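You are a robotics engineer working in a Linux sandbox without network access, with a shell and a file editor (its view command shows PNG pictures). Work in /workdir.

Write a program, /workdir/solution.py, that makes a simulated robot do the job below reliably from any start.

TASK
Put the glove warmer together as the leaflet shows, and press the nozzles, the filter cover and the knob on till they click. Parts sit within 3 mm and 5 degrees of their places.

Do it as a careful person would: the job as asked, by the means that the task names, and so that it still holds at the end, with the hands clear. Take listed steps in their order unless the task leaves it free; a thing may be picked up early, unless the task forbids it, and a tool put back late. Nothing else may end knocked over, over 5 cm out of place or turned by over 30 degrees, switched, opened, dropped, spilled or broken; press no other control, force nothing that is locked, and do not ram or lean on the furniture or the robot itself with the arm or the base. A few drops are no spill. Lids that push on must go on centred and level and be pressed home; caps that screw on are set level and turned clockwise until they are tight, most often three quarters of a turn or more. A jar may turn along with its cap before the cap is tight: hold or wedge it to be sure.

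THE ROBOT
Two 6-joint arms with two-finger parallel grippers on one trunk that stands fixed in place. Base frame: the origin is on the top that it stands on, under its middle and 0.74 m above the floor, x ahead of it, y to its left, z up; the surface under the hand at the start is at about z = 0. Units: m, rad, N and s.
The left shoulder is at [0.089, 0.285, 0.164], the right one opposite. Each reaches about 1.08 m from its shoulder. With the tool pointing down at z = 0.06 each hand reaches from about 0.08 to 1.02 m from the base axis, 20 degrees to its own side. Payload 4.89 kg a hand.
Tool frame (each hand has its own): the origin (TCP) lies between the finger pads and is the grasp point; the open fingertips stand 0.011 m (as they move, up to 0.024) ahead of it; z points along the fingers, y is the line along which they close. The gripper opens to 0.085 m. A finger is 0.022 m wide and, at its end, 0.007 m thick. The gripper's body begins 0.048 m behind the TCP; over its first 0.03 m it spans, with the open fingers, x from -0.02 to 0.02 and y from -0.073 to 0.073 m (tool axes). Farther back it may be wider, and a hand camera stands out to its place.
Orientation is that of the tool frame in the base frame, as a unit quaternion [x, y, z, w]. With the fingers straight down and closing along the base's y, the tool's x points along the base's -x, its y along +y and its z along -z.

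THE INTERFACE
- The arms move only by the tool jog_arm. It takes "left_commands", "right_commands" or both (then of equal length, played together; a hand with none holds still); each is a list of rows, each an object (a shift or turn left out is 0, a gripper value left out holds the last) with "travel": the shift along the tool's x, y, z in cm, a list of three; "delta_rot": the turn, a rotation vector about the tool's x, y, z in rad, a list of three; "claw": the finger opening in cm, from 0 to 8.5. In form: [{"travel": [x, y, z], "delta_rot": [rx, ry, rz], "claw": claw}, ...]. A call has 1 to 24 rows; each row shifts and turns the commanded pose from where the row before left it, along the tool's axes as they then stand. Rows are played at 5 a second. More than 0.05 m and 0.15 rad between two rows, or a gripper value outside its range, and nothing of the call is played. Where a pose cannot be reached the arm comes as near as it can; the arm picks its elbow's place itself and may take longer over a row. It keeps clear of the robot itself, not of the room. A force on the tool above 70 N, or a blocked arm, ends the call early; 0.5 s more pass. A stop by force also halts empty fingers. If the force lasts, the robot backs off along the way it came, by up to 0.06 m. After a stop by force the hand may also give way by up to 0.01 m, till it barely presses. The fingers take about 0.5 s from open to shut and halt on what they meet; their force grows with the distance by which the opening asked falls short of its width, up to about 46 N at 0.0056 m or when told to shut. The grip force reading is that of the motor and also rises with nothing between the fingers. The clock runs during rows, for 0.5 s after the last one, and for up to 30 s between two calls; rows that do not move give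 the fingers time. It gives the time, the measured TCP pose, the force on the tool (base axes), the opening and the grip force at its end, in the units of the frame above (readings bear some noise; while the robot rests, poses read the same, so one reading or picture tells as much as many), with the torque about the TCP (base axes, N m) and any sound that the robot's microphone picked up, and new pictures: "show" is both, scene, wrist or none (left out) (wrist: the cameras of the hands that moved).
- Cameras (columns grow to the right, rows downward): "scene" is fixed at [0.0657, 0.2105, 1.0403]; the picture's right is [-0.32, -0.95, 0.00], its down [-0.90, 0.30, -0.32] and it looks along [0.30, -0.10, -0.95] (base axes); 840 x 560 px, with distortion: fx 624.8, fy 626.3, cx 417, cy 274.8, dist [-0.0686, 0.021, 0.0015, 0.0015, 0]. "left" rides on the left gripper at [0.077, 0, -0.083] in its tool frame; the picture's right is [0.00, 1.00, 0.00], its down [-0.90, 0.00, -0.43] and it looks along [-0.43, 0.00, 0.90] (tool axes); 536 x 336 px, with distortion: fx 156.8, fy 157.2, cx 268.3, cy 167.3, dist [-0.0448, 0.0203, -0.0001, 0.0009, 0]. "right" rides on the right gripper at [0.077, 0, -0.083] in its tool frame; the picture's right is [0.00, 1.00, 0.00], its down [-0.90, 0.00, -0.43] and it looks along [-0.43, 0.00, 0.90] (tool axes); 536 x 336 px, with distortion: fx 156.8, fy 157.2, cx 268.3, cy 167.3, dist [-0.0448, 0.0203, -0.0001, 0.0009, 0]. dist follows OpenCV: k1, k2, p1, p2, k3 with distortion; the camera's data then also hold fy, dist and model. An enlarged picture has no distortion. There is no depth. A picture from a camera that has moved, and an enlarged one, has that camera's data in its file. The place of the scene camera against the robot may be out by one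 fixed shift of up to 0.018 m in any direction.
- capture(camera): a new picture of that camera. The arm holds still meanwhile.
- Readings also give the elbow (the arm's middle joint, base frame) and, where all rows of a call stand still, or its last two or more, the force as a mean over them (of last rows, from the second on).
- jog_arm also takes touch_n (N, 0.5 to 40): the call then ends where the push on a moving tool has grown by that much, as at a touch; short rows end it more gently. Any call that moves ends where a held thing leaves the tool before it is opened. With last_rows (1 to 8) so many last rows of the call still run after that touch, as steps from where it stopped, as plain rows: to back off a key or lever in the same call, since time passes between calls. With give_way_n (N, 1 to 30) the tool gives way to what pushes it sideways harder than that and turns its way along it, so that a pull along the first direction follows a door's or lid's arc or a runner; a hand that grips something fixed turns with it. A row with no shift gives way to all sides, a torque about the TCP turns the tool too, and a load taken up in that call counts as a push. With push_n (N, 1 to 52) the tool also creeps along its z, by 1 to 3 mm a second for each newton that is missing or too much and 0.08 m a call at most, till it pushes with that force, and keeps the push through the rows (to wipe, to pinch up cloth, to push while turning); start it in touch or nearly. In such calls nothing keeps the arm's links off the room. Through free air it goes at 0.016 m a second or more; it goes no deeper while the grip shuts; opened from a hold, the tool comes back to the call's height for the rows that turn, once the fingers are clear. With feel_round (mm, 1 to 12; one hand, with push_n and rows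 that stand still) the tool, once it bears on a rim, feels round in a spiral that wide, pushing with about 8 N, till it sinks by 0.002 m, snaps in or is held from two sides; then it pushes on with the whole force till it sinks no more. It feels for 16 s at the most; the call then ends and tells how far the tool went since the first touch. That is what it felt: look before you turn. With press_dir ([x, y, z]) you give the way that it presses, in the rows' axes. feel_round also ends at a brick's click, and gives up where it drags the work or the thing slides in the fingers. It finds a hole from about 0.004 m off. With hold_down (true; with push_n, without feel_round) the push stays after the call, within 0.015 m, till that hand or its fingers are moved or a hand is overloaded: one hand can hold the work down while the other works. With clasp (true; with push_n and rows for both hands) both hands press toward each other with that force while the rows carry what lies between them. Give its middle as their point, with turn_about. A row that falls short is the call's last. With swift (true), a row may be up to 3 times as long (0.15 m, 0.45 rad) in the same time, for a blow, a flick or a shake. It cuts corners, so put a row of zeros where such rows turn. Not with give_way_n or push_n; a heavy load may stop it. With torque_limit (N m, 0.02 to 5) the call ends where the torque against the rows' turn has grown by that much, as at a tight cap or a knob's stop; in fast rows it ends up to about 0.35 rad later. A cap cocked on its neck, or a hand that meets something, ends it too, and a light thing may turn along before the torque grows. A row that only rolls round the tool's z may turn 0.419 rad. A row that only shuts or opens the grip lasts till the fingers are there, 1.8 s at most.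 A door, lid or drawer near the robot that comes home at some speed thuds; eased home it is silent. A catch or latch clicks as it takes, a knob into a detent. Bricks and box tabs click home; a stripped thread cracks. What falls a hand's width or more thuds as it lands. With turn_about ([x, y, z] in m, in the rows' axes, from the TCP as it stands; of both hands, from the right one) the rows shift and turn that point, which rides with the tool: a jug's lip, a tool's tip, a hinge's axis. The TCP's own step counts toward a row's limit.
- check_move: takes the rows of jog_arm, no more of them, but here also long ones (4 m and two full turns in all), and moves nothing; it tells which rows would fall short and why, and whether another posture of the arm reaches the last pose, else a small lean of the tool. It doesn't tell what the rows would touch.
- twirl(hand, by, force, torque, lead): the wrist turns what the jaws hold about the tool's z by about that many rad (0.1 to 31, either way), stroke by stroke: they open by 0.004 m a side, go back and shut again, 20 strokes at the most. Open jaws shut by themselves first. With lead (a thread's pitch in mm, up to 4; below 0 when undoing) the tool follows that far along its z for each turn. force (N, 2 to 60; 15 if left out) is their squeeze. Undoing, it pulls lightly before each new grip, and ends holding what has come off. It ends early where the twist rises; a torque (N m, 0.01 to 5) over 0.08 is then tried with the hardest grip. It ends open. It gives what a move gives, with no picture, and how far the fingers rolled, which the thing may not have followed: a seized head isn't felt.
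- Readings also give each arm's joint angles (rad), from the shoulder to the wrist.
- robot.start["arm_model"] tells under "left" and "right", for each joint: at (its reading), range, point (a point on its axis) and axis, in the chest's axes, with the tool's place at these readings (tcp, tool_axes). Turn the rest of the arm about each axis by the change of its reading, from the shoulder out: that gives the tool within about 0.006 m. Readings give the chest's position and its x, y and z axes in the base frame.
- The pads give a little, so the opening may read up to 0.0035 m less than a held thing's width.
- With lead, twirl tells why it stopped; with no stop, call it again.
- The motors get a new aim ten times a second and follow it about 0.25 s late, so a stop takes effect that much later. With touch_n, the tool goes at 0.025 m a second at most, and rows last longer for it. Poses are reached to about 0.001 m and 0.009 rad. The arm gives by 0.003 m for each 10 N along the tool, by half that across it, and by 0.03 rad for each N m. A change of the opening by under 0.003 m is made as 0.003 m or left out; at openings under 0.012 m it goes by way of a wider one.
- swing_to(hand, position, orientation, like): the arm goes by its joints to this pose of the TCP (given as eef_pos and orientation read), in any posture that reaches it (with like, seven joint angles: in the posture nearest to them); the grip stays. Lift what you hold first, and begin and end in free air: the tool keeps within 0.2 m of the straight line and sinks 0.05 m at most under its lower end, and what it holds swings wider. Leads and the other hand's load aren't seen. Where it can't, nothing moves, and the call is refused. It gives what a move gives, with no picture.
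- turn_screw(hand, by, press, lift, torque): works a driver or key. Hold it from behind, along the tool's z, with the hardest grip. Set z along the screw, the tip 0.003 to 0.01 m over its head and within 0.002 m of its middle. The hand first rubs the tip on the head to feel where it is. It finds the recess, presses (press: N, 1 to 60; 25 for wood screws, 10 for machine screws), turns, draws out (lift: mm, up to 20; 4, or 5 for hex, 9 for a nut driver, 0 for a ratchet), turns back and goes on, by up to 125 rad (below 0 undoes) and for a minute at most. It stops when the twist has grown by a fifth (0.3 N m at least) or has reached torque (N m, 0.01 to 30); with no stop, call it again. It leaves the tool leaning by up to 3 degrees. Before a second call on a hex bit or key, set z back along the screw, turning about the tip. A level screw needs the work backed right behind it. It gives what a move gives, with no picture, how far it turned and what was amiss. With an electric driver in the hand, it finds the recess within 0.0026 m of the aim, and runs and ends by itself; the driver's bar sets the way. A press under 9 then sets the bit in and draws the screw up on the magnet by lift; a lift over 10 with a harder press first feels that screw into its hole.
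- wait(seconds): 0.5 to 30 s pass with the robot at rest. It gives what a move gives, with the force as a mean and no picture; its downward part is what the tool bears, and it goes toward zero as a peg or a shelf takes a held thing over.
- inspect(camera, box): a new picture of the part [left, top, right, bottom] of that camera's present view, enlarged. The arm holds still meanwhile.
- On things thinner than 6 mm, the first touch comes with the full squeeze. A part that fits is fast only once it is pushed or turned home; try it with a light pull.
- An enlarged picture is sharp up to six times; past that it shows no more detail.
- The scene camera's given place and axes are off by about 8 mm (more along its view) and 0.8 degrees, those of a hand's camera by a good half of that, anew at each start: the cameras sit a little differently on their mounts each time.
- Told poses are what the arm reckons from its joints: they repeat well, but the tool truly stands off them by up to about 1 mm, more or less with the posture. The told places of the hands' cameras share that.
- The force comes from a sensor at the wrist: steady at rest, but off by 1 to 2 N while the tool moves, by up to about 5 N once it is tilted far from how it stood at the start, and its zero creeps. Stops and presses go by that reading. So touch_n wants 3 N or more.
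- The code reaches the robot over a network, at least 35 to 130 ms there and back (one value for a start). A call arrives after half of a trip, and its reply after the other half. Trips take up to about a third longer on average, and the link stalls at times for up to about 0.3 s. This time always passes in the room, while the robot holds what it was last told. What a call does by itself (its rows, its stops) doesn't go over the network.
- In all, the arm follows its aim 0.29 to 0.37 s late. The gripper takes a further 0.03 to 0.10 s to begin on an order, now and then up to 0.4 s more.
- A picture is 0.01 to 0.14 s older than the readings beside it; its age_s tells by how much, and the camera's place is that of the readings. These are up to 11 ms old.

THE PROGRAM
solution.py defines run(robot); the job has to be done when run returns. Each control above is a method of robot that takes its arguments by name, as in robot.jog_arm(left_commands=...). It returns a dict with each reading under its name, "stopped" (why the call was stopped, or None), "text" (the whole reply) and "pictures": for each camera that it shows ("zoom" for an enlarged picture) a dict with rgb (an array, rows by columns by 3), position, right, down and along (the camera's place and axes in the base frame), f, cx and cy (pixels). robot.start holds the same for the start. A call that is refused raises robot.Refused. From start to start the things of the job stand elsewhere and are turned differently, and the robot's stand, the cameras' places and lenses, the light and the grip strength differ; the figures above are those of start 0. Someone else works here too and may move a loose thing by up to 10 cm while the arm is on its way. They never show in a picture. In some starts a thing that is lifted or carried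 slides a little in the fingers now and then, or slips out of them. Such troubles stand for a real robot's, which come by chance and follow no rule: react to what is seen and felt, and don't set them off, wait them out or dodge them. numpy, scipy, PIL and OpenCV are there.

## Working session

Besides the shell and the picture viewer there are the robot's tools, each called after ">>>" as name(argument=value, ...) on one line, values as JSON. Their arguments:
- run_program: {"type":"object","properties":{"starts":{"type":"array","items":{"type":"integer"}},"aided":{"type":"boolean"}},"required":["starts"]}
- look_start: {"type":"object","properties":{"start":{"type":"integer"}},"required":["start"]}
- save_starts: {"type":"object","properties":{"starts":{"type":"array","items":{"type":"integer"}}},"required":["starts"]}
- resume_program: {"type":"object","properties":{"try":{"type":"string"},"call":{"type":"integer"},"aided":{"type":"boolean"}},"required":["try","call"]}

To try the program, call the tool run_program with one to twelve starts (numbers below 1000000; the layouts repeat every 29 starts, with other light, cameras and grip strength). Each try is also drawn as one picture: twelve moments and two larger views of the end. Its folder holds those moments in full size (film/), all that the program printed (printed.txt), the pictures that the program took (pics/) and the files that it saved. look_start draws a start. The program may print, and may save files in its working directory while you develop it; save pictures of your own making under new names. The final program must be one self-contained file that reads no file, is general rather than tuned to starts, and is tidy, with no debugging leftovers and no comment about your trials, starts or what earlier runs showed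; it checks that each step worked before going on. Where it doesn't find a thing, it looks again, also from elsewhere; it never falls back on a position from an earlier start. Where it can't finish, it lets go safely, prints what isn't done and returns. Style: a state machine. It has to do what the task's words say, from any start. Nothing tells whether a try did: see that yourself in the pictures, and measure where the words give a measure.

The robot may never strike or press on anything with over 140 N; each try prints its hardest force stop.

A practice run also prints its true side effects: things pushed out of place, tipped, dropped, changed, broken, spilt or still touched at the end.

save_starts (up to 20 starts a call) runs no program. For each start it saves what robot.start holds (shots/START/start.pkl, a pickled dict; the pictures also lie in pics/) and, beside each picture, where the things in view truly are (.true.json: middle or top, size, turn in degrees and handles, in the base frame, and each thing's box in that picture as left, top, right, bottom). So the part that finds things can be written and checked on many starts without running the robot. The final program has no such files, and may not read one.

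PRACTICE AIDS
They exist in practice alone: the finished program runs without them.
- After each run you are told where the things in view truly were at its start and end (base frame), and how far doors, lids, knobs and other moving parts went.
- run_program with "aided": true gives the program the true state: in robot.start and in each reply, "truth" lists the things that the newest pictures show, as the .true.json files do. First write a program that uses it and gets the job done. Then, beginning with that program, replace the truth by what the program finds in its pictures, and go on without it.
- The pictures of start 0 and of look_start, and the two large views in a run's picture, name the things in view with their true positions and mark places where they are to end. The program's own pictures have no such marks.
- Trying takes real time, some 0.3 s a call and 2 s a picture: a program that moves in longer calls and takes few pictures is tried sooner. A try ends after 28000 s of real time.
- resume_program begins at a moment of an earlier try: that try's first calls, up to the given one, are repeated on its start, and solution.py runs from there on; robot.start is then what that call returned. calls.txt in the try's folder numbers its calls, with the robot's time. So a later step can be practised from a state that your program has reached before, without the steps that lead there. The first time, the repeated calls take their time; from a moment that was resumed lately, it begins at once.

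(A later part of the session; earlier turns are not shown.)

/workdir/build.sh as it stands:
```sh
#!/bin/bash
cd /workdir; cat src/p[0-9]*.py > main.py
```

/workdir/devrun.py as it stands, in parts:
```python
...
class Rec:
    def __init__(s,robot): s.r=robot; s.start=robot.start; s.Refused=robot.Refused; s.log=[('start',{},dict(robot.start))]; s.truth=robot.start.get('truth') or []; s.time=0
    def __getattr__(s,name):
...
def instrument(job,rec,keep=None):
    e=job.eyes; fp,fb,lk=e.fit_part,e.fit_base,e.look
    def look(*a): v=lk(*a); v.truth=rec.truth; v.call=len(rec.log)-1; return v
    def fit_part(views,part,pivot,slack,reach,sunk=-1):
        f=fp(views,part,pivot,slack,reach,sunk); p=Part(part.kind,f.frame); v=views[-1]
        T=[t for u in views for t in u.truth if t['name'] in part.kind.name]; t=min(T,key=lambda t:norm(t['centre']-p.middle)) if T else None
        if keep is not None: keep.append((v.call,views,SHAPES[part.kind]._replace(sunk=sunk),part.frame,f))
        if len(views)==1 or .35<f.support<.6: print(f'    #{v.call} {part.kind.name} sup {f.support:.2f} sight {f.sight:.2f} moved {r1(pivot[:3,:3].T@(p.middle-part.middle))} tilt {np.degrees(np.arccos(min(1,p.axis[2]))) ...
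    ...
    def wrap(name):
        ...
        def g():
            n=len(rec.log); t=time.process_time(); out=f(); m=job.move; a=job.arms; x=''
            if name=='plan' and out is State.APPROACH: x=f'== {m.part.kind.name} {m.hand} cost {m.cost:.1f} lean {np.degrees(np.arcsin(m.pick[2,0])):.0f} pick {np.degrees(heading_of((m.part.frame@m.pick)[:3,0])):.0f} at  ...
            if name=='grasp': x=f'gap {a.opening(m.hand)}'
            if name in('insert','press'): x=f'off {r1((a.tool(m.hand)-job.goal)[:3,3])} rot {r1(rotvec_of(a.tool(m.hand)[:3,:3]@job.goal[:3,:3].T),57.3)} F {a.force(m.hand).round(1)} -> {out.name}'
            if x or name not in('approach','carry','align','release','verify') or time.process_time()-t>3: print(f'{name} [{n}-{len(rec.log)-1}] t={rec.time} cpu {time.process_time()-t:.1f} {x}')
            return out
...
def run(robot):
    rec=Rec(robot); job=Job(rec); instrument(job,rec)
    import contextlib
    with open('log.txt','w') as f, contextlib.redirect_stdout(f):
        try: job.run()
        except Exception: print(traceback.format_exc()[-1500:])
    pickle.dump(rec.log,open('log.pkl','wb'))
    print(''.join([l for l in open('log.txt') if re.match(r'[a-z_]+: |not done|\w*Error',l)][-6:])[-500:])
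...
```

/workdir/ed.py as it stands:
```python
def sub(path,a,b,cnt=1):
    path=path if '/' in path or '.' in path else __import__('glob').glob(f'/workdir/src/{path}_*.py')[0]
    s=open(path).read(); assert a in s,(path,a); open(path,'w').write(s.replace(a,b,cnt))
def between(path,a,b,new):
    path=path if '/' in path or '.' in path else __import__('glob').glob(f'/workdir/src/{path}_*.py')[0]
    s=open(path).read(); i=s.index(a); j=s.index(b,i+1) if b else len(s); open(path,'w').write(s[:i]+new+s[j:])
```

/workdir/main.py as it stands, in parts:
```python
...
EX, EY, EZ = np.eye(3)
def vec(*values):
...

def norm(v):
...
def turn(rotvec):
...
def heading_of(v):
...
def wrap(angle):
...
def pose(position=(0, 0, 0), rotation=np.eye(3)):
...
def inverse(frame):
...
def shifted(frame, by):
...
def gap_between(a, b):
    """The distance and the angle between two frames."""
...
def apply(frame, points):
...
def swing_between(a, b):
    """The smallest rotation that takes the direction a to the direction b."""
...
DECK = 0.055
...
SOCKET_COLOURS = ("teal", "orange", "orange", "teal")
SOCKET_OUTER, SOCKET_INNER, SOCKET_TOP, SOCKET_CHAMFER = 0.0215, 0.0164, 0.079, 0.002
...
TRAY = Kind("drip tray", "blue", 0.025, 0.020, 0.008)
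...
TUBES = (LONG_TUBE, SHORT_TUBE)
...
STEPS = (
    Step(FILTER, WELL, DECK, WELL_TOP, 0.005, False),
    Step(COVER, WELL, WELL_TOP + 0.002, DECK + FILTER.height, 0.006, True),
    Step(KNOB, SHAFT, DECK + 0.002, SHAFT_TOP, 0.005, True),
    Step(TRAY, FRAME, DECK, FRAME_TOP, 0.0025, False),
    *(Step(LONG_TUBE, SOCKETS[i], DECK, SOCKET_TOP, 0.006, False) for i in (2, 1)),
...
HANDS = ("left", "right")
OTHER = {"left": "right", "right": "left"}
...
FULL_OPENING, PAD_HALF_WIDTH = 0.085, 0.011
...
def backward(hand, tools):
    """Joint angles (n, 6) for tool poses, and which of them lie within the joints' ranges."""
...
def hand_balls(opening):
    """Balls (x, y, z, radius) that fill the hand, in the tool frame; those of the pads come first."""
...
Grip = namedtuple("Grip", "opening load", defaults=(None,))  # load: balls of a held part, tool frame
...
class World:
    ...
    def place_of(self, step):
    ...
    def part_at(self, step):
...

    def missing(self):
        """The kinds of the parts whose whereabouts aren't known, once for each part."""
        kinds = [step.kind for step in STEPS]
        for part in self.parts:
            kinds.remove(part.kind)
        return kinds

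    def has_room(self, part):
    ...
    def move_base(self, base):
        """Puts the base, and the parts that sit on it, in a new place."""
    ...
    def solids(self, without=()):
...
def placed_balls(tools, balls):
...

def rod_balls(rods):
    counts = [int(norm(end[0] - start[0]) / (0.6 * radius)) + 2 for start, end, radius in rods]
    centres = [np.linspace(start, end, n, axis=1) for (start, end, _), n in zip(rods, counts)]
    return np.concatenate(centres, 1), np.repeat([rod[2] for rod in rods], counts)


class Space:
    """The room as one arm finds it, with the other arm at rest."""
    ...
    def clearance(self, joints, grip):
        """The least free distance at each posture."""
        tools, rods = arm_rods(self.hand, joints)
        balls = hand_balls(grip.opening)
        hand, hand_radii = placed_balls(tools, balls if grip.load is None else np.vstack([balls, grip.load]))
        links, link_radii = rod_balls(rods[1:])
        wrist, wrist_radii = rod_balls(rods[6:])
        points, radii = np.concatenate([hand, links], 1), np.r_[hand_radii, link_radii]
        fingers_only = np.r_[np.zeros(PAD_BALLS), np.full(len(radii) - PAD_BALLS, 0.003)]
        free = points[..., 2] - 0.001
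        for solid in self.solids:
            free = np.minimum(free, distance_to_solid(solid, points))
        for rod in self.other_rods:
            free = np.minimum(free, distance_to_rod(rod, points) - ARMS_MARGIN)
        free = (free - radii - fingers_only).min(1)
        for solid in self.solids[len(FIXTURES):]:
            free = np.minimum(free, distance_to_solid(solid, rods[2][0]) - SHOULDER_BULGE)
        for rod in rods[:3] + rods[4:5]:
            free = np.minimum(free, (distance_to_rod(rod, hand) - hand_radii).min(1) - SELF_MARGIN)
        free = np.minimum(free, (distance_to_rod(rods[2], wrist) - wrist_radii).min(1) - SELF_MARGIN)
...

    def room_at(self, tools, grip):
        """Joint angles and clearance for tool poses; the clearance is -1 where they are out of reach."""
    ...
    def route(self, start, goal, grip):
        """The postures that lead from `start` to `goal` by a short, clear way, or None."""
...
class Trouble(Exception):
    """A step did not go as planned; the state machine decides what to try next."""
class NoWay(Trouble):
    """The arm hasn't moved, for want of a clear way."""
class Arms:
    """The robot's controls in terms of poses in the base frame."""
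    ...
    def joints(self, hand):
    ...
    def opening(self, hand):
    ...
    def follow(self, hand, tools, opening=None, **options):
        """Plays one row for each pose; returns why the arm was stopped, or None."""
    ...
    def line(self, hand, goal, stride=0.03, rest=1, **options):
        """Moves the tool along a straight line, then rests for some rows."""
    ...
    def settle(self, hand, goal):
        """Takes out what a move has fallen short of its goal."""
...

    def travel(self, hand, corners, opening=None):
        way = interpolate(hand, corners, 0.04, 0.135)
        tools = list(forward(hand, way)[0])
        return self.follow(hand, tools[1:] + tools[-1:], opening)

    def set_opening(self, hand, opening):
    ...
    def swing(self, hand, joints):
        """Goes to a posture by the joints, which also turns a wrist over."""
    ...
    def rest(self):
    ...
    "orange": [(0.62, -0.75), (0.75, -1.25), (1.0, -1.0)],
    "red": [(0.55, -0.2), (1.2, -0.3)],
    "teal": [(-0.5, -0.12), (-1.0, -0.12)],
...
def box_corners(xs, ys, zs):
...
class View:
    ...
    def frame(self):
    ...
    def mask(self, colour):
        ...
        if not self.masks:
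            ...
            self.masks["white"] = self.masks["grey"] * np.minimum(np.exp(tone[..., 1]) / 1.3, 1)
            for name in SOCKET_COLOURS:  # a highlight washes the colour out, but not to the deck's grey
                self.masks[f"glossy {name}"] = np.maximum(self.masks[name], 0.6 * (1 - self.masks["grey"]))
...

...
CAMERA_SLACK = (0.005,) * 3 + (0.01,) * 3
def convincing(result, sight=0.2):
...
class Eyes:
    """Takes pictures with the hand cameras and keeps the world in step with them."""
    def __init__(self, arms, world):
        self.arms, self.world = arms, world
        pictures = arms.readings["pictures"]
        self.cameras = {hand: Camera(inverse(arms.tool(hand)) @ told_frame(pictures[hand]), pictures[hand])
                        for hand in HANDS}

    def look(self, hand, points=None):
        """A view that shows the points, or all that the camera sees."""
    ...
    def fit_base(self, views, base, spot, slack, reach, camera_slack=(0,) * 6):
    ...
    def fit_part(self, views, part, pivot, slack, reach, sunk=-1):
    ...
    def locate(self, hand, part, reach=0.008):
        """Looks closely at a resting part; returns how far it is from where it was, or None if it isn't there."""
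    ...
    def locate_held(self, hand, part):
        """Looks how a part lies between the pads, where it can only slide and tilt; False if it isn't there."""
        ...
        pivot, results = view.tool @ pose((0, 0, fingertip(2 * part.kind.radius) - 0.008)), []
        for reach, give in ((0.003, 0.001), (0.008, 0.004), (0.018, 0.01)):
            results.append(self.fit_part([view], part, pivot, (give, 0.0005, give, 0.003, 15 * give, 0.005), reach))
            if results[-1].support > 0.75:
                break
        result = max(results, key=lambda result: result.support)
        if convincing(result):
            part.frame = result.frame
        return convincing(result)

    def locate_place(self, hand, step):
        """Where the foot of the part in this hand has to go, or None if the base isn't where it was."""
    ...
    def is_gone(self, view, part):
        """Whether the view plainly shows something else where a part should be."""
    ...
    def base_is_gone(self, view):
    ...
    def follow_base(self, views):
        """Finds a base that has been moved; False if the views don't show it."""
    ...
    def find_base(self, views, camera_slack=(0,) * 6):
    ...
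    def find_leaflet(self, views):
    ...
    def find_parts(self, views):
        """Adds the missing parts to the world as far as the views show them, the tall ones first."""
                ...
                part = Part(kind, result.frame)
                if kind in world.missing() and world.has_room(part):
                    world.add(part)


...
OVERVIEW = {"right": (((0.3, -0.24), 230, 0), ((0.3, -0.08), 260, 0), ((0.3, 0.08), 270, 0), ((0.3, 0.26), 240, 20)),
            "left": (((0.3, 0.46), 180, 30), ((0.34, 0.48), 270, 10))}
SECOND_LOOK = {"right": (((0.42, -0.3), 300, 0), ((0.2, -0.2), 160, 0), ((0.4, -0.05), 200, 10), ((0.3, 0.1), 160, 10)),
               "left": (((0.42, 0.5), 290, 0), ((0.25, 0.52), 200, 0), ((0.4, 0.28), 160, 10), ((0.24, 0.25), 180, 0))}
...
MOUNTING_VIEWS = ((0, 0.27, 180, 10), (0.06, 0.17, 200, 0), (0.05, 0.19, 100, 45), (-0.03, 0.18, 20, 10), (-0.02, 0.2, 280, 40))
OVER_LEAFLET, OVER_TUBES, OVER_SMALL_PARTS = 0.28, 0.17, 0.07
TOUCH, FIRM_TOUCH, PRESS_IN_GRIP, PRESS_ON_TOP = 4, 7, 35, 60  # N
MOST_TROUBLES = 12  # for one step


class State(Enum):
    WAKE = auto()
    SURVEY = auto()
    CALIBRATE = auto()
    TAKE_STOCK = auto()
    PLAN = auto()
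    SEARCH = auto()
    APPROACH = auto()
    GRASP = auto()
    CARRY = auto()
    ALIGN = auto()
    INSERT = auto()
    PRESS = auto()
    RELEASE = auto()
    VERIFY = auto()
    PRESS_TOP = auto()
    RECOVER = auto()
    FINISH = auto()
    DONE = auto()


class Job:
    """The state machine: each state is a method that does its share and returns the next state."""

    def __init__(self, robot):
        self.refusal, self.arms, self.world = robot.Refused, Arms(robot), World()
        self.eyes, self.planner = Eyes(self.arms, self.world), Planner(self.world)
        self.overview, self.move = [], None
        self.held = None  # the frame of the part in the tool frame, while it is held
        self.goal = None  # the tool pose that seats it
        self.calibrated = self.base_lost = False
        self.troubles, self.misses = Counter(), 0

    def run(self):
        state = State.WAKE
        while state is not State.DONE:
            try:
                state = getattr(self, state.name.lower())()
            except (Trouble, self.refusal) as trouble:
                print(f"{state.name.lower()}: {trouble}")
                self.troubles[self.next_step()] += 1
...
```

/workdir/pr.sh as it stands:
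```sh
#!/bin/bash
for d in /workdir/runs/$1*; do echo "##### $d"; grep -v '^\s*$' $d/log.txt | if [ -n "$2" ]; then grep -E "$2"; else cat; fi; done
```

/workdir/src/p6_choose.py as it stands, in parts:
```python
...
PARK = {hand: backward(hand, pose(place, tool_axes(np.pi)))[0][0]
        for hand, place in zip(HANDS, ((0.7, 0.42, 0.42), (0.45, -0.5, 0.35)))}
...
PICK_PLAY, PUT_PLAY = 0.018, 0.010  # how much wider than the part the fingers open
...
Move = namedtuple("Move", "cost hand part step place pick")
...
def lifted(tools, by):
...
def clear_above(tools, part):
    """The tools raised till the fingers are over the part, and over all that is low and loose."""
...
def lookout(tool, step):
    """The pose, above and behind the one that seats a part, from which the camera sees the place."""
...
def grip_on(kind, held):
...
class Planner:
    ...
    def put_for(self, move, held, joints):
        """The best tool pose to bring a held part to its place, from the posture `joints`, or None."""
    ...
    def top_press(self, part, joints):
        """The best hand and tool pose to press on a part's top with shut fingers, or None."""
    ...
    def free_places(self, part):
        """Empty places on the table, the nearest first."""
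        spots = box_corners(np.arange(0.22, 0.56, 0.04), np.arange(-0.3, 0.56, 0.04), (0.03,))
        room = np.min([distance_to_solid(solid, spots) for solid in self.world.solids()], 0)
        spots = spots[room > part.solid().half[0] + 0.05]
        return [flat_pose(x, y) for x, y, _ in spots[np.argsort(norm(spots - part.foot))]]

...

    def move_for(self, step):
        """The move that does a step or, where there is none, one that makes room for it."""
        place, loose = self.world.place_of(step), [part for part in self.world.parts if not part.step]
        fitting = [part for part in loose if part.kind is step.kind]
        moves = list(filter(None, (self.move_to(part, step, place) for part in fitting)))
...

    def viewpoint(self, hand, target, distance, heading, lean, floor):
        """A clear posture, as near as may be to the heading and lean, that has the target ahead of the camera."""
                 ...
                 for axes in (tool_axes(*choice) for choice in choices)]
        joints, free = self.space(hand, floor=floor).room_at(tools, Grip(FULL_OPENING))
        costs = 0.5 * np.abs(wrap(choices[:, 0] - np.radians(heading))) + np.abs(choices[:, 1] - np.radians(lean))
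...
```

```bash
cd /workdir && cp -r src w/src_bak1 && python - <<'EOF'
from ed import *
between('p7','class State(Enum):',None,'''class State(Enum):
    WAKE = auto()
    SURVEY = auto()
    CALIBRATE = auto()
    TAKE_STOCK = auto()
    PLAN = auto()
    SEARCH = auto()
    APPROACH = auto()
    GRASP = auto()
    CARRY = auto()
    ALIGN = auto()
    INSERT = auto()
    PRESS = auto()
    RELEASE = auto()
    VERIFY = auto()
    PRESS_TOP = auto()
    INSPECT = auto()
    RECOVER = auto()
    LET_GO = auto()
    FINISH = auto()
    DONE = auto()


class Job:
    """The state machine: each state is a method that does its share and returns the next state."""

    def __init__(self, robot):
        self.refusal, self.arms, self.world = robot.Refused, Arms(robot), World()
        self.eyes, self.planner = Eyes(self.arms, self.world), Planner(self.world)
        self.overview, self.move = [], None
        self.held = None  # the frame of the part in the tool frame, while it is held
        self.goal = None  # the tool pose that seats it
        self.calibrated = self.base_lost = False
        self.lost_near = None  # where something was last seen before it went missing
        self.sought_in_vain = None  # the kinds that the last search didn't find
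        self.troubles = Counter()  # for each step
        self.mishaps = 0  # troubles since the part in hand was picked up
        self.presses = 0  # presses on its top since it was put in

    def run(self):
        state = State.WAKE
        while state is not State.DONE:
            try:
                state = getattr(self, state.name.lower())()
            except (Trouble, self.refusal) as trouble:
                print(f"{state.name.lower()}: {trouble}")
                self.troubles[self.next_step()] += 1
                self.mishaps += 1
                if state is State.FINISH:
                    state = State.DONE
                else:
                    state = State.RECOVER if self.troubles[self.next_step()] < MOST_TROUBLES else State.FINISH

    # Helpers -----------------------------------------------------------------------------------
    def is_done(self, step):
        part = self.world.part_at(step)
        return part is not None and (part.clicked or not step.clicks)

    def next_step(self):
        return next((step for step in STEPS if not self.is_done(step)), None)

    def forget(self, part):
        self.world.parts.remove(part)
        self.lost_near = part.middle

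    def grip_of(self, hand, opening):
        holding = self.held is not None and hand == self.move.hand
        return grip_on(self.move.part.kind, self.held) if holding else Grip(opening)

    def space(self, hand, floor=0.0):
        carried = [] if self.held is None else [self.move.part]
        return Space(hand, self.world.solids(carried), self.arms.joints(OTHER[hand]), floor)

    def rise(self, hand, height):
        """Lifts a hand straight up by that much, or as far as it has room."""
        tools = np.array([lifted(self.arms.tool(hand), by) for by in np.linspace(0, height, 12)])
        free = self.space(hand).room_at(tools, self.grip_of(hand, self.arms.opening(hand)))[1]
        clear = np.cumprod(free > max(min(free[0], 0) - 0.003, -0.5)).sum()
        if clear > 1:
            self.arms.line(hand, tools[clear - 1], 0.02)

    def go(self, hand, goal, opening=FULL_OPENING, floor=0.0):
        """Takes a hand to a posture by a clear way; empty fingers end at the given opening."""
        arms = self.arms
        grip = self.grip_of(hand, min(opening, arms.opening(hand)))
        if grip.load is None and opening < arms.opening(hand) - 0.003:
            arms.set_opening(hand, opening)
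        if np.abs(goal - arms.joints(hand)).max() > 0.01:
            if floor > lowest_point(arms.tool(hand), grip):
                self.rise(hand, floor - lowest_point(arms.tool(hand), grip) + 0.01)
                floor = min(floor, lowest_point(arms.tool(hand), grip))
            way = self.space(hand, floor).route(arms.joints(hand), goal, grip)
            if way is None:
                self.planner.shunned[hand].append(goal)
                raise NoWay("there is no clear way")
            stopped = arms.travel(hand, way)
            if stopped or np.abs(goal - arms.joints(hand)).max() > 0.1:
                self.planner.shunned[hand].append(goal)
                raise Trouble(stopped or "the arm fell short")
        if grip.load is None and opening > arms.opening(hand) + 0.003:
            arms.set_opening(hand, opening)

    def reach(self, tool, opening=FULL_OPENING):
        self.park(OTHER[self.move.hand])
        self.go(self.move.hand, backward(self.move.hand, tool)[0][0], opening)

    def park(self, hand, floor=0.0):
        self.go(hand, PARK[hand], floor=floor)

    def view_of(self, hand, target, distance, heading, lean, points, floor):
        """A list of the view from a viewpoint, empty if there is no room for it."""
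        posture = self.planner.viewpoint(hand, self.grip_of(hand, FULL_OPENING), target, distance, heading, lean, floor)
        if posture is None:
            return []
        self.park(OTHER[hand], floor)
        try:
            self.go(hand, posture, floor=floor)
        except NoWay:
            return []
        return [self.eyes.look(hand, points)]

    def table_views(self, hand, viewpoints, distance, floor):
        return [view for (x, y), heading, lean in viewpoints for view in self.view_of(
            hand, vec(x, y, 0), distance, heading, lean, box_corners((x - 0.22, x + 0.26), (y - 0.16, y + 0.2), (0,)), floor)]

    def check_base(self, view):
        if self.eyes.base_is_gone(view):
            self.base_lost, self.lost_near = not self.eyes.follow_base([view]), self.world.base[:3, 3]
            raise Trouble("the base has been moved")

    def review(self, view):
        """Checks that all in a view is still where it was."""
        self.check_base(view)
        gone = [part for part in self.world.parts if not part.clicked and self.eyes.is_gone(view, part)]
        for part in gone:
            self.forget(part)
        if gone:
            raise Trouble(f"the {gone[0].kind.name} has been moved")

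    def is_holding(self):
        return self.held is not None and self.arms.opening(self.move.hand) > 2 * self.move.part.kind.radius - 0.008

    def follow_part(self):
        """Checks that the held part is still between the fingers, and notes where it is now."""
        if not self.is_holding():
            raise Trouble(f"the {self.move.part.kind.name} isn't between the fingers")
        self.move.part.frame = self.arms.tool(self.move.hand) @ self.held

    def press_down(self, hand, most, deepest):
        """Presses down, step by step, till it clicks or the force or the depth is reached."""
        arms = self.arms
        start, at_rest = arms.tool(hand), arms.force(hand)
        for _ in range(40):
            push, moved = arms.force(hand) - at_rest, (arms.tool(hand) - start)[:3, 3]
            if arms.clicked or push[2] > most or -moved[2] > deepest:
                break
            sideways = np.clip(0.00005 * push - 0.7 * moved, -0.001, 0.001) * (1, 1, 0)
            aim = shifted(arms.aim[hand], sideways - 0.002 * EZ)
            if arms.follow(hand, [aim] * 2):
                break
            arms.aim[hand] = aim
        return arms.clicked

    # States ------------------------------------------------------------------------------------
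    def wake(self):
        for hand in HANDS:
            self.arms.line(hand, lifted(self.arms.aim[hand], max(0.42 - self.arms.aim[hand][2, 3], 0)))
        for hand in HANDS:
            if np.abs(backward(hand, self.arms.tool(hand))[0][0] - self.arms.joints(hand))[:5].max() > 0.3:
                self.arms.swing(hand, PARK[hand])
        return State.SURVEY

    def survey(self):
        world = self.world
        viewpoints = OVERVIEW["right"] + (SECOND_LOOK["right"] if self.troubles else ())
        views = self.overview = self.table_views("right", viewpoints, 0.42, OVER_LEAFLET)
        world.parts, world.cups = [], []
        world.base, world.leaflet = self.eyes.find_base(views, CAMERA_SLACK), self.eyes.find_leaflet(views)
        if world.base is None or world.leaflet is None:
            raise Trouble("the base or the leaflet isn't in sight")
        self.eyes.find_parts(views)
        return State.CALIBRATE

    def calibrate(self):
        world = self.world
        floor = OVER_TUBES if any(kind in TUBES for kind in world.missing()) else OVER_SMALL_PARTS
        for hand, slack in (("right", (0.005, 0.03)), ("left", (0.001, 0.003))):
            camera, views = self.eyes.cameras[hand], []
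            corners = apply(world.base, box_corners((-0.14, 0.14), (-0.065, 0.065), (DECK, SOCKET_TOP)))
            for x, *viewpoint in MOUNTING_VIEWS:
                views += self.view_of(hand, apply(world.base, vec(x, 0, DECK)), *viewpoint, corners, floor)
                result = views and self.eyes.fit_base(views[-1:], world.base, (0, 0), (0.01, 0.02), 0.014)
                if result and (result.support < 0.2 or norm((result.frame - world.base)[:3, 3]) > 0.015):
                    raise Trouble("the base has been moved")
            before = camera.correction
            result = self.eyes.fit_base(views, world.base, (0, 0), slack, 0.012, CAMERA_SLACK) if len(views) > 2 else None
            if result is None or result.support < 0.78:
                camera.correction = before
                raise Trouble("the views of the base don't agree")
            world.move_base(result.frame)
        return State.TAKE_STOCK

    def take_stock(self):
        views = self.overview + self.table_views("left", OVERVIEW["left"][:1], 0.38, OVER_TUBES)
        self.world.parts, self.world.cups, self.calibrated = [], [], True
        self.eyes.find_parts(views)
        return State.PLAN

    def plan(self):
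        step, missing = self.next_step(), self.world.missing()
        if step is None:
            return State.INSPECT
        if self.base_lost:
            return State.SEARCH
        if self.held is not None:
            return State.CARRY
        if self.world.part_at(step):
            return State.PRESS_TOP
        if missing and (missing != self.sought_in_vain or not self.world.loose(step.kind)):
            return State.SEARCH
        self.move = self.planner.move_for(step)
        if self.move is None:
            raise Trouble(f"there is no room to take the {step.kind.name}")
        return State.APPROACH

    def search(self):
        """Looks for what is lost: from where the hand is, then near where it was, then all over the table."""
        def found_in(views):
            self.base_lost = self.base_lost and not (views and self.eyes.follow_base(views))
            if views and not self.base_lost:
                self.eyes.find_parts(views)
            return not self.base_lost and not self.world.missing()

        hands = sorted(HANDS, key=lambda hand: (not self.move or hand != self.move.hand) == (self.held is None))
        floor = OVER_LEAFLET if self.base_lost else OVER_TUBES
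        rounds = [(hand, viewpoints[hand]) for viewpoints in (SECOND_LOOK, OVERVIEW) for hand in hands]
        if self.lost_near is not None:
            rounds.insert(0, (hands[0], [(self.lost_near[:2], heading, 10) for heading in (180, 280)]))
        for hand, viewpoints in rounds:
            if found_in(self.table_views(hand, viewpoints, floor + 0.16, floor)):
                return State.PLAN
        self.sought_in_vain = self.world.missing()
        raise Trouble(f"the {'base' if self.base_lost else self.world.missing()[0].name} isn't in sight")

    def approach(self):
        hand, part = self.move.hand, self.move.part
        self.reach(clear_above(part.frame @ self.move.pick, part), 2 * part.kind.radius + PICK_PLAY)
        self.review(self.eyes.look(hand))
        planned = part.middle
        for _ in range(12):
            moved = self.eyes.locate(hand, part)
            if moved is None:
                self.forget(part)
                self.eyes.ruled_out.append(part)
                raise Trouble(f"the {part.kind.name} isn't where it was")
            if moved < 0.003:
                return State.GRASP if norm(part.middle - planned) < 0.008 else State.PLAN
        raise Trouble(f"the {part.kind.name} doesn't lie still")

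    def grasp(self):
        arms, hand, part = self.arms, self.move.hand, self.move.part
        tool = part.frame @ self.move.pick
        above = clear_above(tool, part)
        arms.line(hand, above)
        stopped = arms.line(hand, tool, 0.005, touch_n=FIRM_TOUCH)
        if stopped and norm((arms.tool(hand) - tool)[:3, 3]) > 0.004:
            self.planner.shunned[hand].append(arms.joints(hand))
            raise Trouble(f"something is in the fingers' way to the {part.kind.name}")
        arms.settle(hand, tool)
        arms.set_opening(hand, 0)
        if abs(arms.opening(hand) - 2 * part.kind.radius) > 0.005:
            arms.set_opening(hand, min(max(2 * part.kind.radius + PICK_PLAY, arms.opening(hand) + PUT_PLAY), FULL_OPENING))
            raise Trouble(f"the fingers haven't taken the {part.kind.name}")
        self.held, self.mishaps = inverse(arms.tool(hand)) @ part.frame, 0
        self.held[1, 3] -= apply(self.held, part.kind.reach * EZ)[1]
        if arms.line(hand, above, 0.012):
            raise Trouble(f"the {part.kind.name} didn't come along")
        return State.CARRY

    def carry(self):
        self.follow_part()
        move = self.move
        put = self.planner.put_for(move, self.held, self.arms.joints(move.hand))
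        if put is None:
            raise Trouble(f"there is no room to put the {move.part.kind.name} down")
        self.reach(lookout(put, move.step))
        return State.ALIGN

    def align(self):
        _, hand, part, step, place, _ = self.move
        self.arms.rest()
        self.follow_part()
        if step:
            place = self.eyes.locate_place(hand, step)
            if place is None:
                self.check_base(self.eyes.look(hand))
                self.planner.shunned[hand].append(self.arms.joints(hand))
                raise Trouble(f"the place of the {part.kind.name} can't be made out")
        if not self.eyes.locate_held(hand, part) and step:
            self.planner.shunned[hand].append(self.arms.joints(hand))
            raise Trouble(f"the {part.kind.name} can't be made out between the fingers")
        self.held = inverse(self.arms.tool(hand)) @ part.frame
        axes = swing_between(part.axis, EZ) @ part.frame[:3, :3]
        if part.kind is TRAY:
            axes = turn(wrap(2 * (heading_of(place[:3, 0]) - heading_of(axes[:, 0]))) / 2 * EZ) @ axes
        self.goal = pose(place[:3, 3], axes) @ inverse(self.held)
        return State.INSERT if np.all(np.less(gap_between(lookout(self.goal, step), self.arms.tool(hand)), (0.015, 0.1))) else State.CARRY

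    def insert(self):
        arms, (_, hand, part, step, _, _) = self.arms, self.move
        depth, proud = (step.mouth - step.seat, step.proud) if step else (0.004, 0.03)
        arms.clicked = False
        arms.line(hand, lifted(self.goal, depth + 0.02), rest=0)
        if not arms.line(hand, lifted(self.goal, depth + 0.004), 0.005, rest=2, touch_n=FIRM_TOUCH):
            arms.settle(hand, lifted(self.goal, depth + 0.004))
        for force in (TOUCH, FIRM_TOUCH):
            touched = arms.line(hand, lifted(self.goal, -0.006 if step else -0.015), 0.002, rest=0, touch_n=force)
            self.follow_part()
            if step and not touched:
                raise Trouble(f"the {part.kind.name} meets nothing")
            if (arms.tool(hand) - self.goal)[2, 3] < proud:
                if step:
                    self.check_base(self.eyes.look(hand))
                return State.PRESS if step and step.clicks else State.RELEASE
        raise Trouble(f"the {part.kind.name} doesn't go in")

    def press(self):
        hand = self.move.hand
        proud = (self.arms.tool(hand) - self.goal)[2, 3]
        self.move.part.clicked = self.press_down(hand, PRESS_IN_GRIP, max(proud, 0) + 0.003)
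        self.arms.line(hand, self.arms.tool(hand), 0.003, rest=2)
        return State.RELEASE

    def release(self):
        _, hand, part, step, _, _ = self.move
        self.arms.set_opening(hand, 2 * part.kind.radius + PUT_PLAY)
        part.frame, part.step, self.held, self.presses = self.goal @ self.held, step, None, 0
        self.arms.line(hand, clear_above(self.goal, part), 0.02)
        return State.VERIFY

    def verify(self):
        _, hand, part, step, _, _ = self.move
        for _ in range(2):
            if self.eyes.locate(hand, part, 0.005) is not None:
                if not step or norm((part.frame - self.world.place_of(step))[:2, 3]) < 0.005:
                    return State.PLAN
            self.rise(hand, 0.03)
        if part.clicked:
            part.frame = self.world.place_of(step)
            return State.PLAN
        self.forget(part)
        raise Trouble(f"the {part.kind.name} isn't where it was put")

    def press_top(self):
        arms, part = self.arms, self.world.part_at(self.next_step())
        self.presses += 1
        choice = self.planner.top_press(part, {hand: arms.joints(hand) for hand in HANDS})
        if choice is None or self.presses > MOST_PRESSES:
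            part.step = None
            raise Trouble(f"the {part.kind.name} has to be put on anew")
        hand, tool = choice
        self.move = Move(0, hand, part, part.step, None, None)
        self.reach(lifted(tool, 0.04), 0)
        arms.clicked = False
        arms.line(hand, lifted(tool, part.step.proud + 0.004), 0.005, rest=2, touch_n=FIRM_TOUCH)
        arms.line(hand, lifted(tool, -0.004), 0.002, rest=0, touch_n=TOUCH)
        part.clicked = self.press_down(hand, PRESS_ON_TOP, (arms.tool(hand) - tool)[2, 3] + 0.005)
        arms.line(hand, lifted(tool, 0.04), 0.01)
        arms.set_opening(hand, 2 * part.kind.radius + PUT_PLAY)
        return State.VERIFY

    def inspect(self):
        for view in self.table_views(self.move.hand, [(self.world.base[:2, 3], 180, 10)], 0.38, OVER_SMALL_PARTS):
            self.review(view)
        return State.FINISH

    def recover(self):
        """Gets the hands clear, and decides what becomes of a part in hand."""
        self.arms.rest()
        if not self.calibrated:
            for hand in HANDS:
                self.park(hand, OVER_LEAFLET)
            return State.SURVEY
        if self.move is None:
            return State.PLAN
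        hand, part = self.move.hand, self.move.part
        if self.held is not None and not self.is_holding():
            part.frame, self.held = self.arms.tool(hand) @ self.held, None
            self.forget(part)
        self.rise(hand, 0.06)
        if self.held is not None and self.mishaps >= MOST_MISHAPS and not self.base_lost:
            place = self.planner.place_aside(self.move, self.held, self.arms.joints(hand))
            if place is None or self.mishaps >= 2 * MOST_MISHAPS:
                return State.LET_GO
            self.move = self.move._replace(step=None, place=place)
        return State.PLAN

    def let_go(self):
        """Lowers the held part on to whatever is under it."""
        arms, hand, part = self.arms, self.move.hand, self.move.part
        above = arms.tool(hand)
        arms.line(hand, lifted(above, -0.01 - lowest_point(above, self.grip_of(hand, 0))), 0.005, touch_n=TOUCH)
        arms.set_opening(hand, 2 * part.kind.radius + PUT_PLAY)
        part.frame, self.held = arms.tool(hand) @ self.held, None
        self.forget(part)
        arms.line(hand, above, 0.02)
        return State.PLAN

    def finish(self):
        undone = [step.kind.name for step in STEPS if not self.is_done(step)]
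        print(f"Not done: {', '.join(undone)}." if undone else "The glove warmer is put together.")
        if self.is_holding():
            self.let_go()
        for hand in HANDS:
            self.park(hand, OVER_SMALL_PARTS)
        return State.DONE


def run(robot):
    Job(robot).run()
''')
sub('p7','MOST_TROUBLES = 12  # for one step','MOST_TROUBLES, MOST_MISHAPS, MOST_PRESSES = 16, 4, 3')
sub('p3','''    def travel(self, hand, corners, opening=None):''','''    def travel(self, hand, corners):''')
sub('p3','tools[1:] + tools[-1:], opening)','tools[1:] + tools[-1:])')
sub('p2','''    def missing(self):''','''    def loose(self, kind=None):
        return [part for part in self.parts if not part.step and kind in (None, part.kind)]

    def missing(self):''')
sub('p2','''def rod_balls(rods):''','''def grip_balls(grip):
    return hand_balls(grip.opening) if grip.load is None else np.vstack([hand_balls(grip.opening), grip.load])


def lowest_point(tool, grip):
    centres, radii = placed_balls(tool[None], grip_balls(grip))
    return (centres[0, :, 2] - radii).min()


def rod_balls(rods):''')
sub('p2','''        balls = hand_balls(grip.opening)
        hand, hand_radii = placed_balls(tools, balls if grip.load is None else np.vstack([balls, grip.load]))''','''        hand, hand_radii = placed_balls(tools, grip_balls(grip))''')
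sub('p6','''        place, loose = self.world.place_of(step), [part for part in self.world.parts if not part.step]
        fitting = [part for part in loose if part.kind is step.kind]''','''        place, loose, fitting = self.world.place_of(step), self.world.loose(), self.world.loose(step.kind)''')
sub('p6','''    def move_for(self, step):''','''    def place_aside(self, move, held, joints):
        """An empty place on the table where the part in hand can be put down, or None."""
        return next((place for place in self.free_places(move.part)[:24]
                     if self.put_for(move._replace(step=None, place=place), held, joints) is not None), None)

    def move_for(self, step):''')
sub('p6','def viewpoint(self, hand, target,','def viewpoint(self, hand, grip, target,')
sub('p6','room_at(tools, Grip(FULL_OPENING))','room_at(tools, grip)')
sub('p6','''for solid in self.world.solids()], 0)
        spots''','''for solid in self.world.solids([part])], 0)
        spots''')
sub('p5','''        self.arms, self.world = arms, world
''','''        self.arms, self.world = arms, world
        self.ruled_out = []  # parts that a closer look hasn't confirmed
''')
sub('p5','''                if kind in world.missing() and world.has_room(part):''','''                doubted = any(other.kind is kind and norm(other.middle - part.middle) < 0.008 and other.axis @ part.axis > 0.9
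                              for other in self.ruled_out)
                if kind in world.missing() and world.has_room(part) and not doubted:''')
between('p5','        for reach, give in ((0.003','        if convincing(result):\n            part.frame','''        for reach, give in ((0.003, 0.001), (0.008, 0.004), (0.018, 0.01)):
            results.append(self.fit_part([view], part, pivot, (give, 0.0005, give, 0.003, 15 * give, 0.005), reach))
            if results[-1].support > 0.75:
                break
        result = results[np.argmax([result.support * result.sight * 0.85 ** i for i, result in enumerate(results)])]
''')
sub('p4','''    "red": [''','''    "sheen": [(0.5, -0.47), (0.33, -0.27), (0.21, -0.15)],
    "red": [''')
sub('p4','''            for name in SOCKET_COLOURS:''','''            for name in ("orange", "red"):
                self.masks[name] = np.minimum(self.masks[name] + 0.7 * self.masks["sheen"], 1)
            for name in SOCKET_COLOURS:''')
EOF
grep -n "free_places" -A6 src/p6_choose.py | head -12; ./build.sh; python -c "import main"
```

```text
125:    def free_places(self, part):
126-        """Empty places on the table, the nearest first."""
127-        spots = box_corners(np.arange(0.22, 0.56, 0.04), np.arange(-0.3, 0.56, 0.04), (0.03,))
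128-        room = np.min([distance_to_solid(solid, spots) for solid in self.world.solids([part])], 0)
129-        spots = spots[room > part.solid().half[0] + 0.05]
130-        return [flat_pose(x, y) for x, y, _ in spots[np.argsort(norm(spots - part.foot))]]
131-
--
133:        return next(filter(None, (self.move_to(part, None, place) for place in self.free_places(part)[:18:3])), None)
134-
135-    def place_aside(self, move, held, joints):
136-        """An empty place on the table where the part in hand can be put down, or None."""
```

```bash
cd /workdir && python - <<'EOF'
from ed import *
sub('p6','''for solid in self.world.solids([part])], 0)
        spots''','''for solid in self.world.solids()], 0)
        spots''')
sub('devrun.py',"    def look(*a): v=lk(*a); v.truth=rec.truth; v.call=len(rec.log)-1; return v",
'''    def look(*a):
        v=lk(*a); v.truth=rec.truth; v.call=len(rec.log)-1; w=job.world; m=job.move
        rec.snaps.append(dict(call=v.call,hand=a[0],caller=[f.name for f in traceback.extract_stack()[-4:-1]],corr=v.camera.correction,table=v.camera.table,base=w.base,leaflet=w.leaflet,cups=list(w.cups),
            parts=[(p.kind.name,p.frame,STEPS.index(p.step) if p.step else None,p.clicked) for p in w.parts],part=w.parts.index(m.part) if m and m.part in w.parts else None,step=STEPS.index(m.step) if m and m.step else None,held=job.held))
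        return v''')
sub('devrun.py',"s.truth=robot.start.get('truth') or []; s.time=0","s.truth=robot.start.get('truth') or []; s.time=0; s.snaps=[]")
sub('devrun.py',"    pickle.dump(rec.log,open('log.pkl','wb'))","    pickle.dump(rec.log,open('log.pkl','wb')); pickle.dump(rec.snaps,open('snaps.pkl','wb'))")
sub('devrun.py',"r'[a-z_]+: |not done|\\w*Error'","r'[a-z_]+: |Not done|The glove|\\w*Error'")
sub('devrun.py',"            if name=='grasp': x=","            if name=='grasp' and m: x=")
EOF
./build.sh; cat solution.py; df -h /workdir | tail -1; du -sh runs
```

```text
import sys
sys.path.insert(0,'/workdir')
from devrun import run
/dev/vda        252G  2.3G   79G   3% /
745M	runs
```

>>> run_program(starts=[4,17,0,9], aided=true)

```text
start 4: the program ran to its end; ended at 174 s after 103 calls; force stops 0; side effects: gd cover is still touched; picture: runs/018_start4/film.png
truly, at the start (base frame, m): warmer base middle [0.261, 0.149, 0.04], turned -79.0 degrees; short tube middle [0.215, 0.386, 0.056], turned -94.0 degrees; long tube middle [0.413, 0.371, 0.083], turned -94.0 degrees; long tube middle [0.347, 0.376, 0.083], turned -94.0 degrees; short tube middle [0.281, 0.381, 0.056], turned -94.0 degrees; air filter middle [0.232, 0.515, 0.014], turned -91.0 degrees; drip tray middle [0.419, -0.068, 0.01], turned -92.0 degrees; nozzle middle [0.111, -0.095, 0.024], turned -122.0 degrees; nozzle middle [0.191, -0.056, 0.03], turned -62.0 degrees; nozzle middle [0.312, -0.141, 0.03], turned -90.0 degrees; nozzle middle [0.291, -0.072, 0.024], turned -77.0 degrees; filter cover middle [0.37, 0.519, 0.01], turned -68.0 degrees; timer knob middle [0.484, -0.132, 0.01], turned -111.0 degrees; leaflet middle [0.569, 0.142, 0.133], turned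 -89.0 degrees; tube holder middle [0.314, 0.379, 0.011], turned -94.0 degrees; leaflet middle [0.851, 0.15, 0.133], turned 90.0 degrees
truly, at the end (base frame, m): warmer base middle [0.261, 0.149, 0.04], turned -79.0 degrees; short tube middle [0.215, 0.386, 0.056], turned -94.0 degrees; long tube middle [0.413, 0.371, 0.083], turned -94.0 degrees; long tube middle [0.347, 0.376, 0.083], turned -94.0 degrees; short tube middle [0.281, 0.381, 0.056], turned -94.0 degrees; drip tray middle [0.419, -0.068, 0.01], turned -92.0 degrees; nozzle middle [0.111, -0.095, 0.024], turned -122.0 degrees; nozzle middle [0.191, -0.056, 0.03], turned -62.0 degrees; nozzle middle [0.312, -0.141, 0.03], turned -90.0 degrees; nozzle middle [0.291, -0.072, 0.024], turned -77.0 degrees; filter cover middle [0.208, 0.241, 0.079], turned -137.0 degrees; timer knob middle [0.484, -0.132, 0.01], turned -111.0 degrees; tube holder middle [0.314, 0.379, 0.011], turned -94.0 degrees; leaflet middle [0.569, 0.142, 0.133], turned -89.0 degrees
KeyError: 'left_eef_pos'

start 17: the program ran to its end; ended at 186 s after 105 calls; force stops 0; side effects: gd cover is still touched; picture: runs/018_start17/film.png
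truly, at the start (base frame, m): warmer base middle [0.323, 0.16, 0.04], turned -97.0 degrees; short tube middle [0.23, 0.392, 0.056], turned -89.0 degrees; long tube middle [0.428, 0.396, 0.083], turned -89.0 degrees; long tube middle [0.362, 0.395, 0.083], turned -89.0 degrees; short tube middle [0.296, 0.394, 0.056], turned -89.0 degrees; air filter middle [0.264, 0.518, 0.014], turned -58.0 degrees; drip tray middle [0.472, -0.076, 0.01], turned -61.0 degrees; nozzle middle [0.138, -0.134, 0.024], turned -65.0 degrees; nozzle middle [0.107, -0.038, 0.03], turned -102.0 degrees; nozzle middle [0.319, -0.13, 0.03], turned -64.0 degrees; nozzle middle [0.343, -0.061, 0.024], turned -97.0 degrees; filter cover middle [0.383, 0.519, 0.01], turned -83.0 degrees; timer knob middle [0.408, -0.183, 0.01], turned -74.0 degrees
truly, at the end (base frame, m): warmer base middle [0.323, 0.159, 0.04], turned -97.0 degrees; short tube middle [0.23, 0.392, 0.056], turned -89.0 degrees; long tube middle [0.428, 0.396, 0.083], turned -89.0 degrees; long tube middle [0.362, 0.395, 0.083], turned -89.0 degrees; short tube middle [0.296, 0.394, 0.056], turned -89.0 degrees; air filter middle [0.299, 0.262, 0.069], turned -125.0 degrees; drip tray middle [0.472, -0.076, 0.01], turned -61.0 degrees; nozzle middle [0.138, -0.134, 0.024], turned -65.0 degrees; nozzle middle [0.107, -0.038, 0.03], turned -102.0 degrees; nozzle middle [0.319, -0.13, 0.03], turned -64.0 degrees; nozzle middle [0.343, -0.061, 0.024], turned -97.0 degrees; filter cover middle [0.299, 0.263, 0.079], turned -130.0 degrees; timer knob middle [0.408, -0.183, 0.01], turned -74.0 degrees; tube holder middle [0.329, 0.394, 0.011], turned -89.0 degrees; leaflet middle [0.603, 0.25, 0.133], turned -96.0 degrees
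KeyError: 'left_eef_pos'

start 0: the program ran to its end; ended at 171 s after 104 calls; force stops 0; side effects: gd cover is still touched; picture: runs/018_start0/film.png
truly, at the start (base frame, m): warmer base middle [0.329, 0.164, 0.04], turned -93.0 degrees; short tube middle [0.241, 0.386, 0.056], turned -88.0 degrees; long tube middle [0.439, 0.394, 0.083], turned -88.0 degrees; long tube middle [0.373, 0.391, 0.083], turned -88.0 degrees; short tube middle [0.307, 0.388, 0.056], turned -88.0 degrees; air filter middle [0.187, 0.486, 0.014], turned -85.0 degrees; drip tray middle [0.393, -0.062, 0.01], turned -87.0 degrees; nozzle middle [0.265, -0.175, 0.024], turned -75.0 degrees; nozzle middle [0.139, 0.015, 0.03], turned -97.0 degrees; nozzle middle [0.22, -0.084, 0.03], turned -106.0 degrees; nozzle middle [0.318, -0.071, 0.024], turned -110.0 degrees; filter cover middle [0.34, 0.491, 0.01], turned -85.0 degrees; timer knob middle [0.455, -0.206, 0.01], turned -117.0 degrees; leaflet middle [0.574, 0.064, 0.133], turned -96.0 degrees; tube holder middle [0.34, 0.39, 0.011], turned -88.0 degrees
truly, at the end (base frame, m): warmer base middle [0.329, 0.164, 0.04], turned -93.0 degrees; short tube middle [0.241, 0.386, 0.056], turned -88.0 degrees; long tube middle [0.439, 0.394, 0.083], turned -88.0 degrees; long tube middle [0.373, 0.391, 0.083], turned -88.0 degrees; short tube middle [0.307, 0.388, 0.056], turned -88.0 degrees; drip tray middle [0.393, -0.062, 0.01], turned -87.0 degrees; nozzle middle [0.265, -0.175, 0.024], turned -75.0 degrees; nozzle middle [0.139, 0.015, 0.03], turned -97.0 degrees; nozzle middle [0.22, -0.084, 0.03], turned -106.0 degrees; nozzle middle [0.318, -0.071, 0.024], turned -110.0 degrees; filter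 cover middle [0.298, 0.266, 0.079], turned -68.0 degrees; timer knob middle [0.455, -0.206, 0.01], turned -117.0 degrees; tube holder middle [0.34, 0.39, 0.011], turned -88.0 degrees; leaflet middle [0.574, 0.064, 0.133], turned -96.0 degrees
KeyError: 'left_eef_pos'

start 9: the program ran to its end; ended at 173 s after 106 calls; force stops 0; side effects: gd cover is still touched; picture: runs/018_start9/film.png
truly, at the start (base frame, m): warmer base middle [0.322, 0.155, 0.04], turned -95.0 degrees; short tube middle [0.206, 0.378, 0.056], turned -88.0 degrees; long tube middle [0.404, 0.386, 0.083], turned -88.0 degrees; long tube middle [0.338, 0.383, 0.083], turned -88.0 degrees; short tube middle [0.272, 0.381, 0.056], turned -88.0 degrees; air filter middle [0.223, 0.509, 0.014], turned -118.0 degrees; drip tray middle [0.416, -0.096, 0.01], turned -80.0 degrees; nozzle middle [0.273, -0.201, 0.024], turned -58.0 degrees; nozzle middle [0.166, -0.068, 0.03], turned -72.0 degrees; nozzle middle [0.248, -0.085, 0.03], turned -97.0 degrees; nozzle middle [0.346, -0.048, 0.024], turned -85.0 degrees; filter cover middle [0.434, 0.483, 0.01], turned -106.0 degrees; timer knob middle [0.363, -0.228, 0.01], turned -64.0 degrees; leaflet middle [0.576, 0.055, 0.133], turned -93.0 degrees; leaflet middle [0.851, 0.15, 0.133], turned 90.0 degrees
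truly, at the end (base frame, m): warmer base middle [0.322, 0.155, 0.04], turned -95.0 degrees; short tube middle [0.206, 0.378, 0.056], turned -88.0 degrees; long tube middle [0.404, 0.386, 0.083], turned -88.0 degrees; long tube middle [0.338, 0.383, 0.083], turned -88.0 degrees; short tube middle [0.272, 0.381, 0.056], turned -88.0 degrees; drip tray middle [0.416, -0.096, 0.01], turned -80.0 degrees; nozzle middle [0.273, -0.201, 0.024], turned -58.0 degrees; nozzle middle [0.166, -0.068, 0.03], turned -72.0 degrees; nozzle middle [0.248, -0.085, 0.03], turned -97.0 degrees; nozzle middle [0.346, -0.048, 0.024], turned -85.0 degrees; filter cover middle [0.295, 0.258, 0.079], turned -141.0 degrees; timer knob middle [0.363, -0.228, 0.01], turned -64.0 degrees; tube holder middle [0.305, 0.382, 0.011], turned -88.0 degrees; leaflet middle [0.576, 0.055, 0.133], turned -93.0 degrees
KeyError: 'left_eef_pos'
```

```bash
cd /workdir && ./pr.sh 018_start4 | tail -32; tail -5 runs/018_start4/calls.txt | cut -c1-200
```

```text
    #60 air filter sup 1.00 sight 1.00 moved 2.0 0.7 0.0 tilt 0.0 | err -0.1 -0.8 0.0 tilt 0
grasp [61-64] t=119.0 cpu 0.0 gap 0.0456
    #68 base(1) sup 0.82 sight 0.48 moved 0.1 -0.1 yaw -79.09 | err 0.3 -1.0 yaw -79.0
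    #70 air filter sup 0.94 sight 0.75 moved -0.9 0.6 -0.6 tilt 0.4 | err -0.1 -1.7 -0.5 tilt 0
    #75 base(1) sup 0.78 sight 0.57 moved 0.3 0.4 yaw -79.19 | err 0.6 -0.6 yaw -79.0
insert [71-75] t=133.8 cpu 0.1 off 0.4 0.2 0.1 rot 0.1 -0.0 0.0 F [-0.1  0.8  0.7] -> RELEASE
    #79 air filter sup 0.83 sight 1.00 moved 0.6 -0.2 0.0 tilt 0.0 | err 0.2 -1.2 0.0 tilt 0
plan [80-79] t=137.8 cpu 0.8 == filter cover left cost 1.8 lean 10 pick 130 at [0.368 0.518 0.   ] 
    #83 base(1) sup 0.00 sight 0.00 moved 0.0 0.0 yaw -79.09 | err 0.3 -1.0 yaw -79.0
    #85 filter cover sup 0.95 sight 1.00 moved 2.3 -0.4 0.0 tilt 0.0 | err 0.1 -1.6 0.0 tilt 0
grasp [86-89] t=155.6 cpu 0.0 gap 0.0556
    #93 base(1) sup 0.90 sight 0.49 moved 0.2 0.2 yaw -79.14 | err 0.4 -0.9 yaw -79.0
    #95 filter cover sup 1.00 sight 0.90 moved -0.4 0.4 -0.3 tilt 0.6 | err 0.2 -1.0 -0.0 tilt 0
    #100 base(1) sup 0.81 sight 0.51 moved 0.2 0.0 yaw -79.23 | err 0.7 -0.8 yaw -79.0
insert [96-100] t=170.8 cpu 0.1 off -0.1 -0.1 1.8 rot -0.2 -0.2 0.1 F [-0.4  0.4  0.8] -> PRESS
   >> 103 174.3 None snap
Traceback (most recent call last):
  File "/workdir/devrun.py", line 68, in run
    try: job.run()
         ~~~~~~~^^
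  File "/workdir/main.py", line 1327, in run
    state = getattr(self, state.name.lower())()
  File "/workdir/devrun.py", line 50, in g
    n=len(rec.log); t=time.process_time(); out=f(); m=job.move; a=job.arms; x=''
                                               ~^^
  File "/workdir/main.py", line 1613, in press
    self.move.part.clicked = self.press_down(hand, PRESS_IN_GRIP, max(proud, 0) + 0.003)
                             ~~~~~~~~~~~~~~~^^^^^^^^^^^^^^^^^^^^^^^^^^^^^^^^^^^^^^^^^^^^
  File "/workdir/devrun.py", line 61, in press_down
    n=len(rec.log); out=pd(hand,*a); R=[r for _,_,r in rec.log[n-1:]]; p0=np.array(R[0][hand+'_eef_pos'])
                                                                                   ~~~~^^^^^^^^^^^^^^^^^
KeyError: 'left_eef_pos'
99 170.8 s wait
100 170.8 s inspect
101 172.1 s jog_arm
102 173.2 s jog_arm
103 174.3 s jog_arm
```

```bash
cd /workdir && sed -i "s/R=\[r for _,_,r in rec.log\[n-1:\]\]/R=[r for _,_,r in rec.log[n-2:] if hand+'_eef_pos' in r]/" devrun.py
```

```text
(no output)
```

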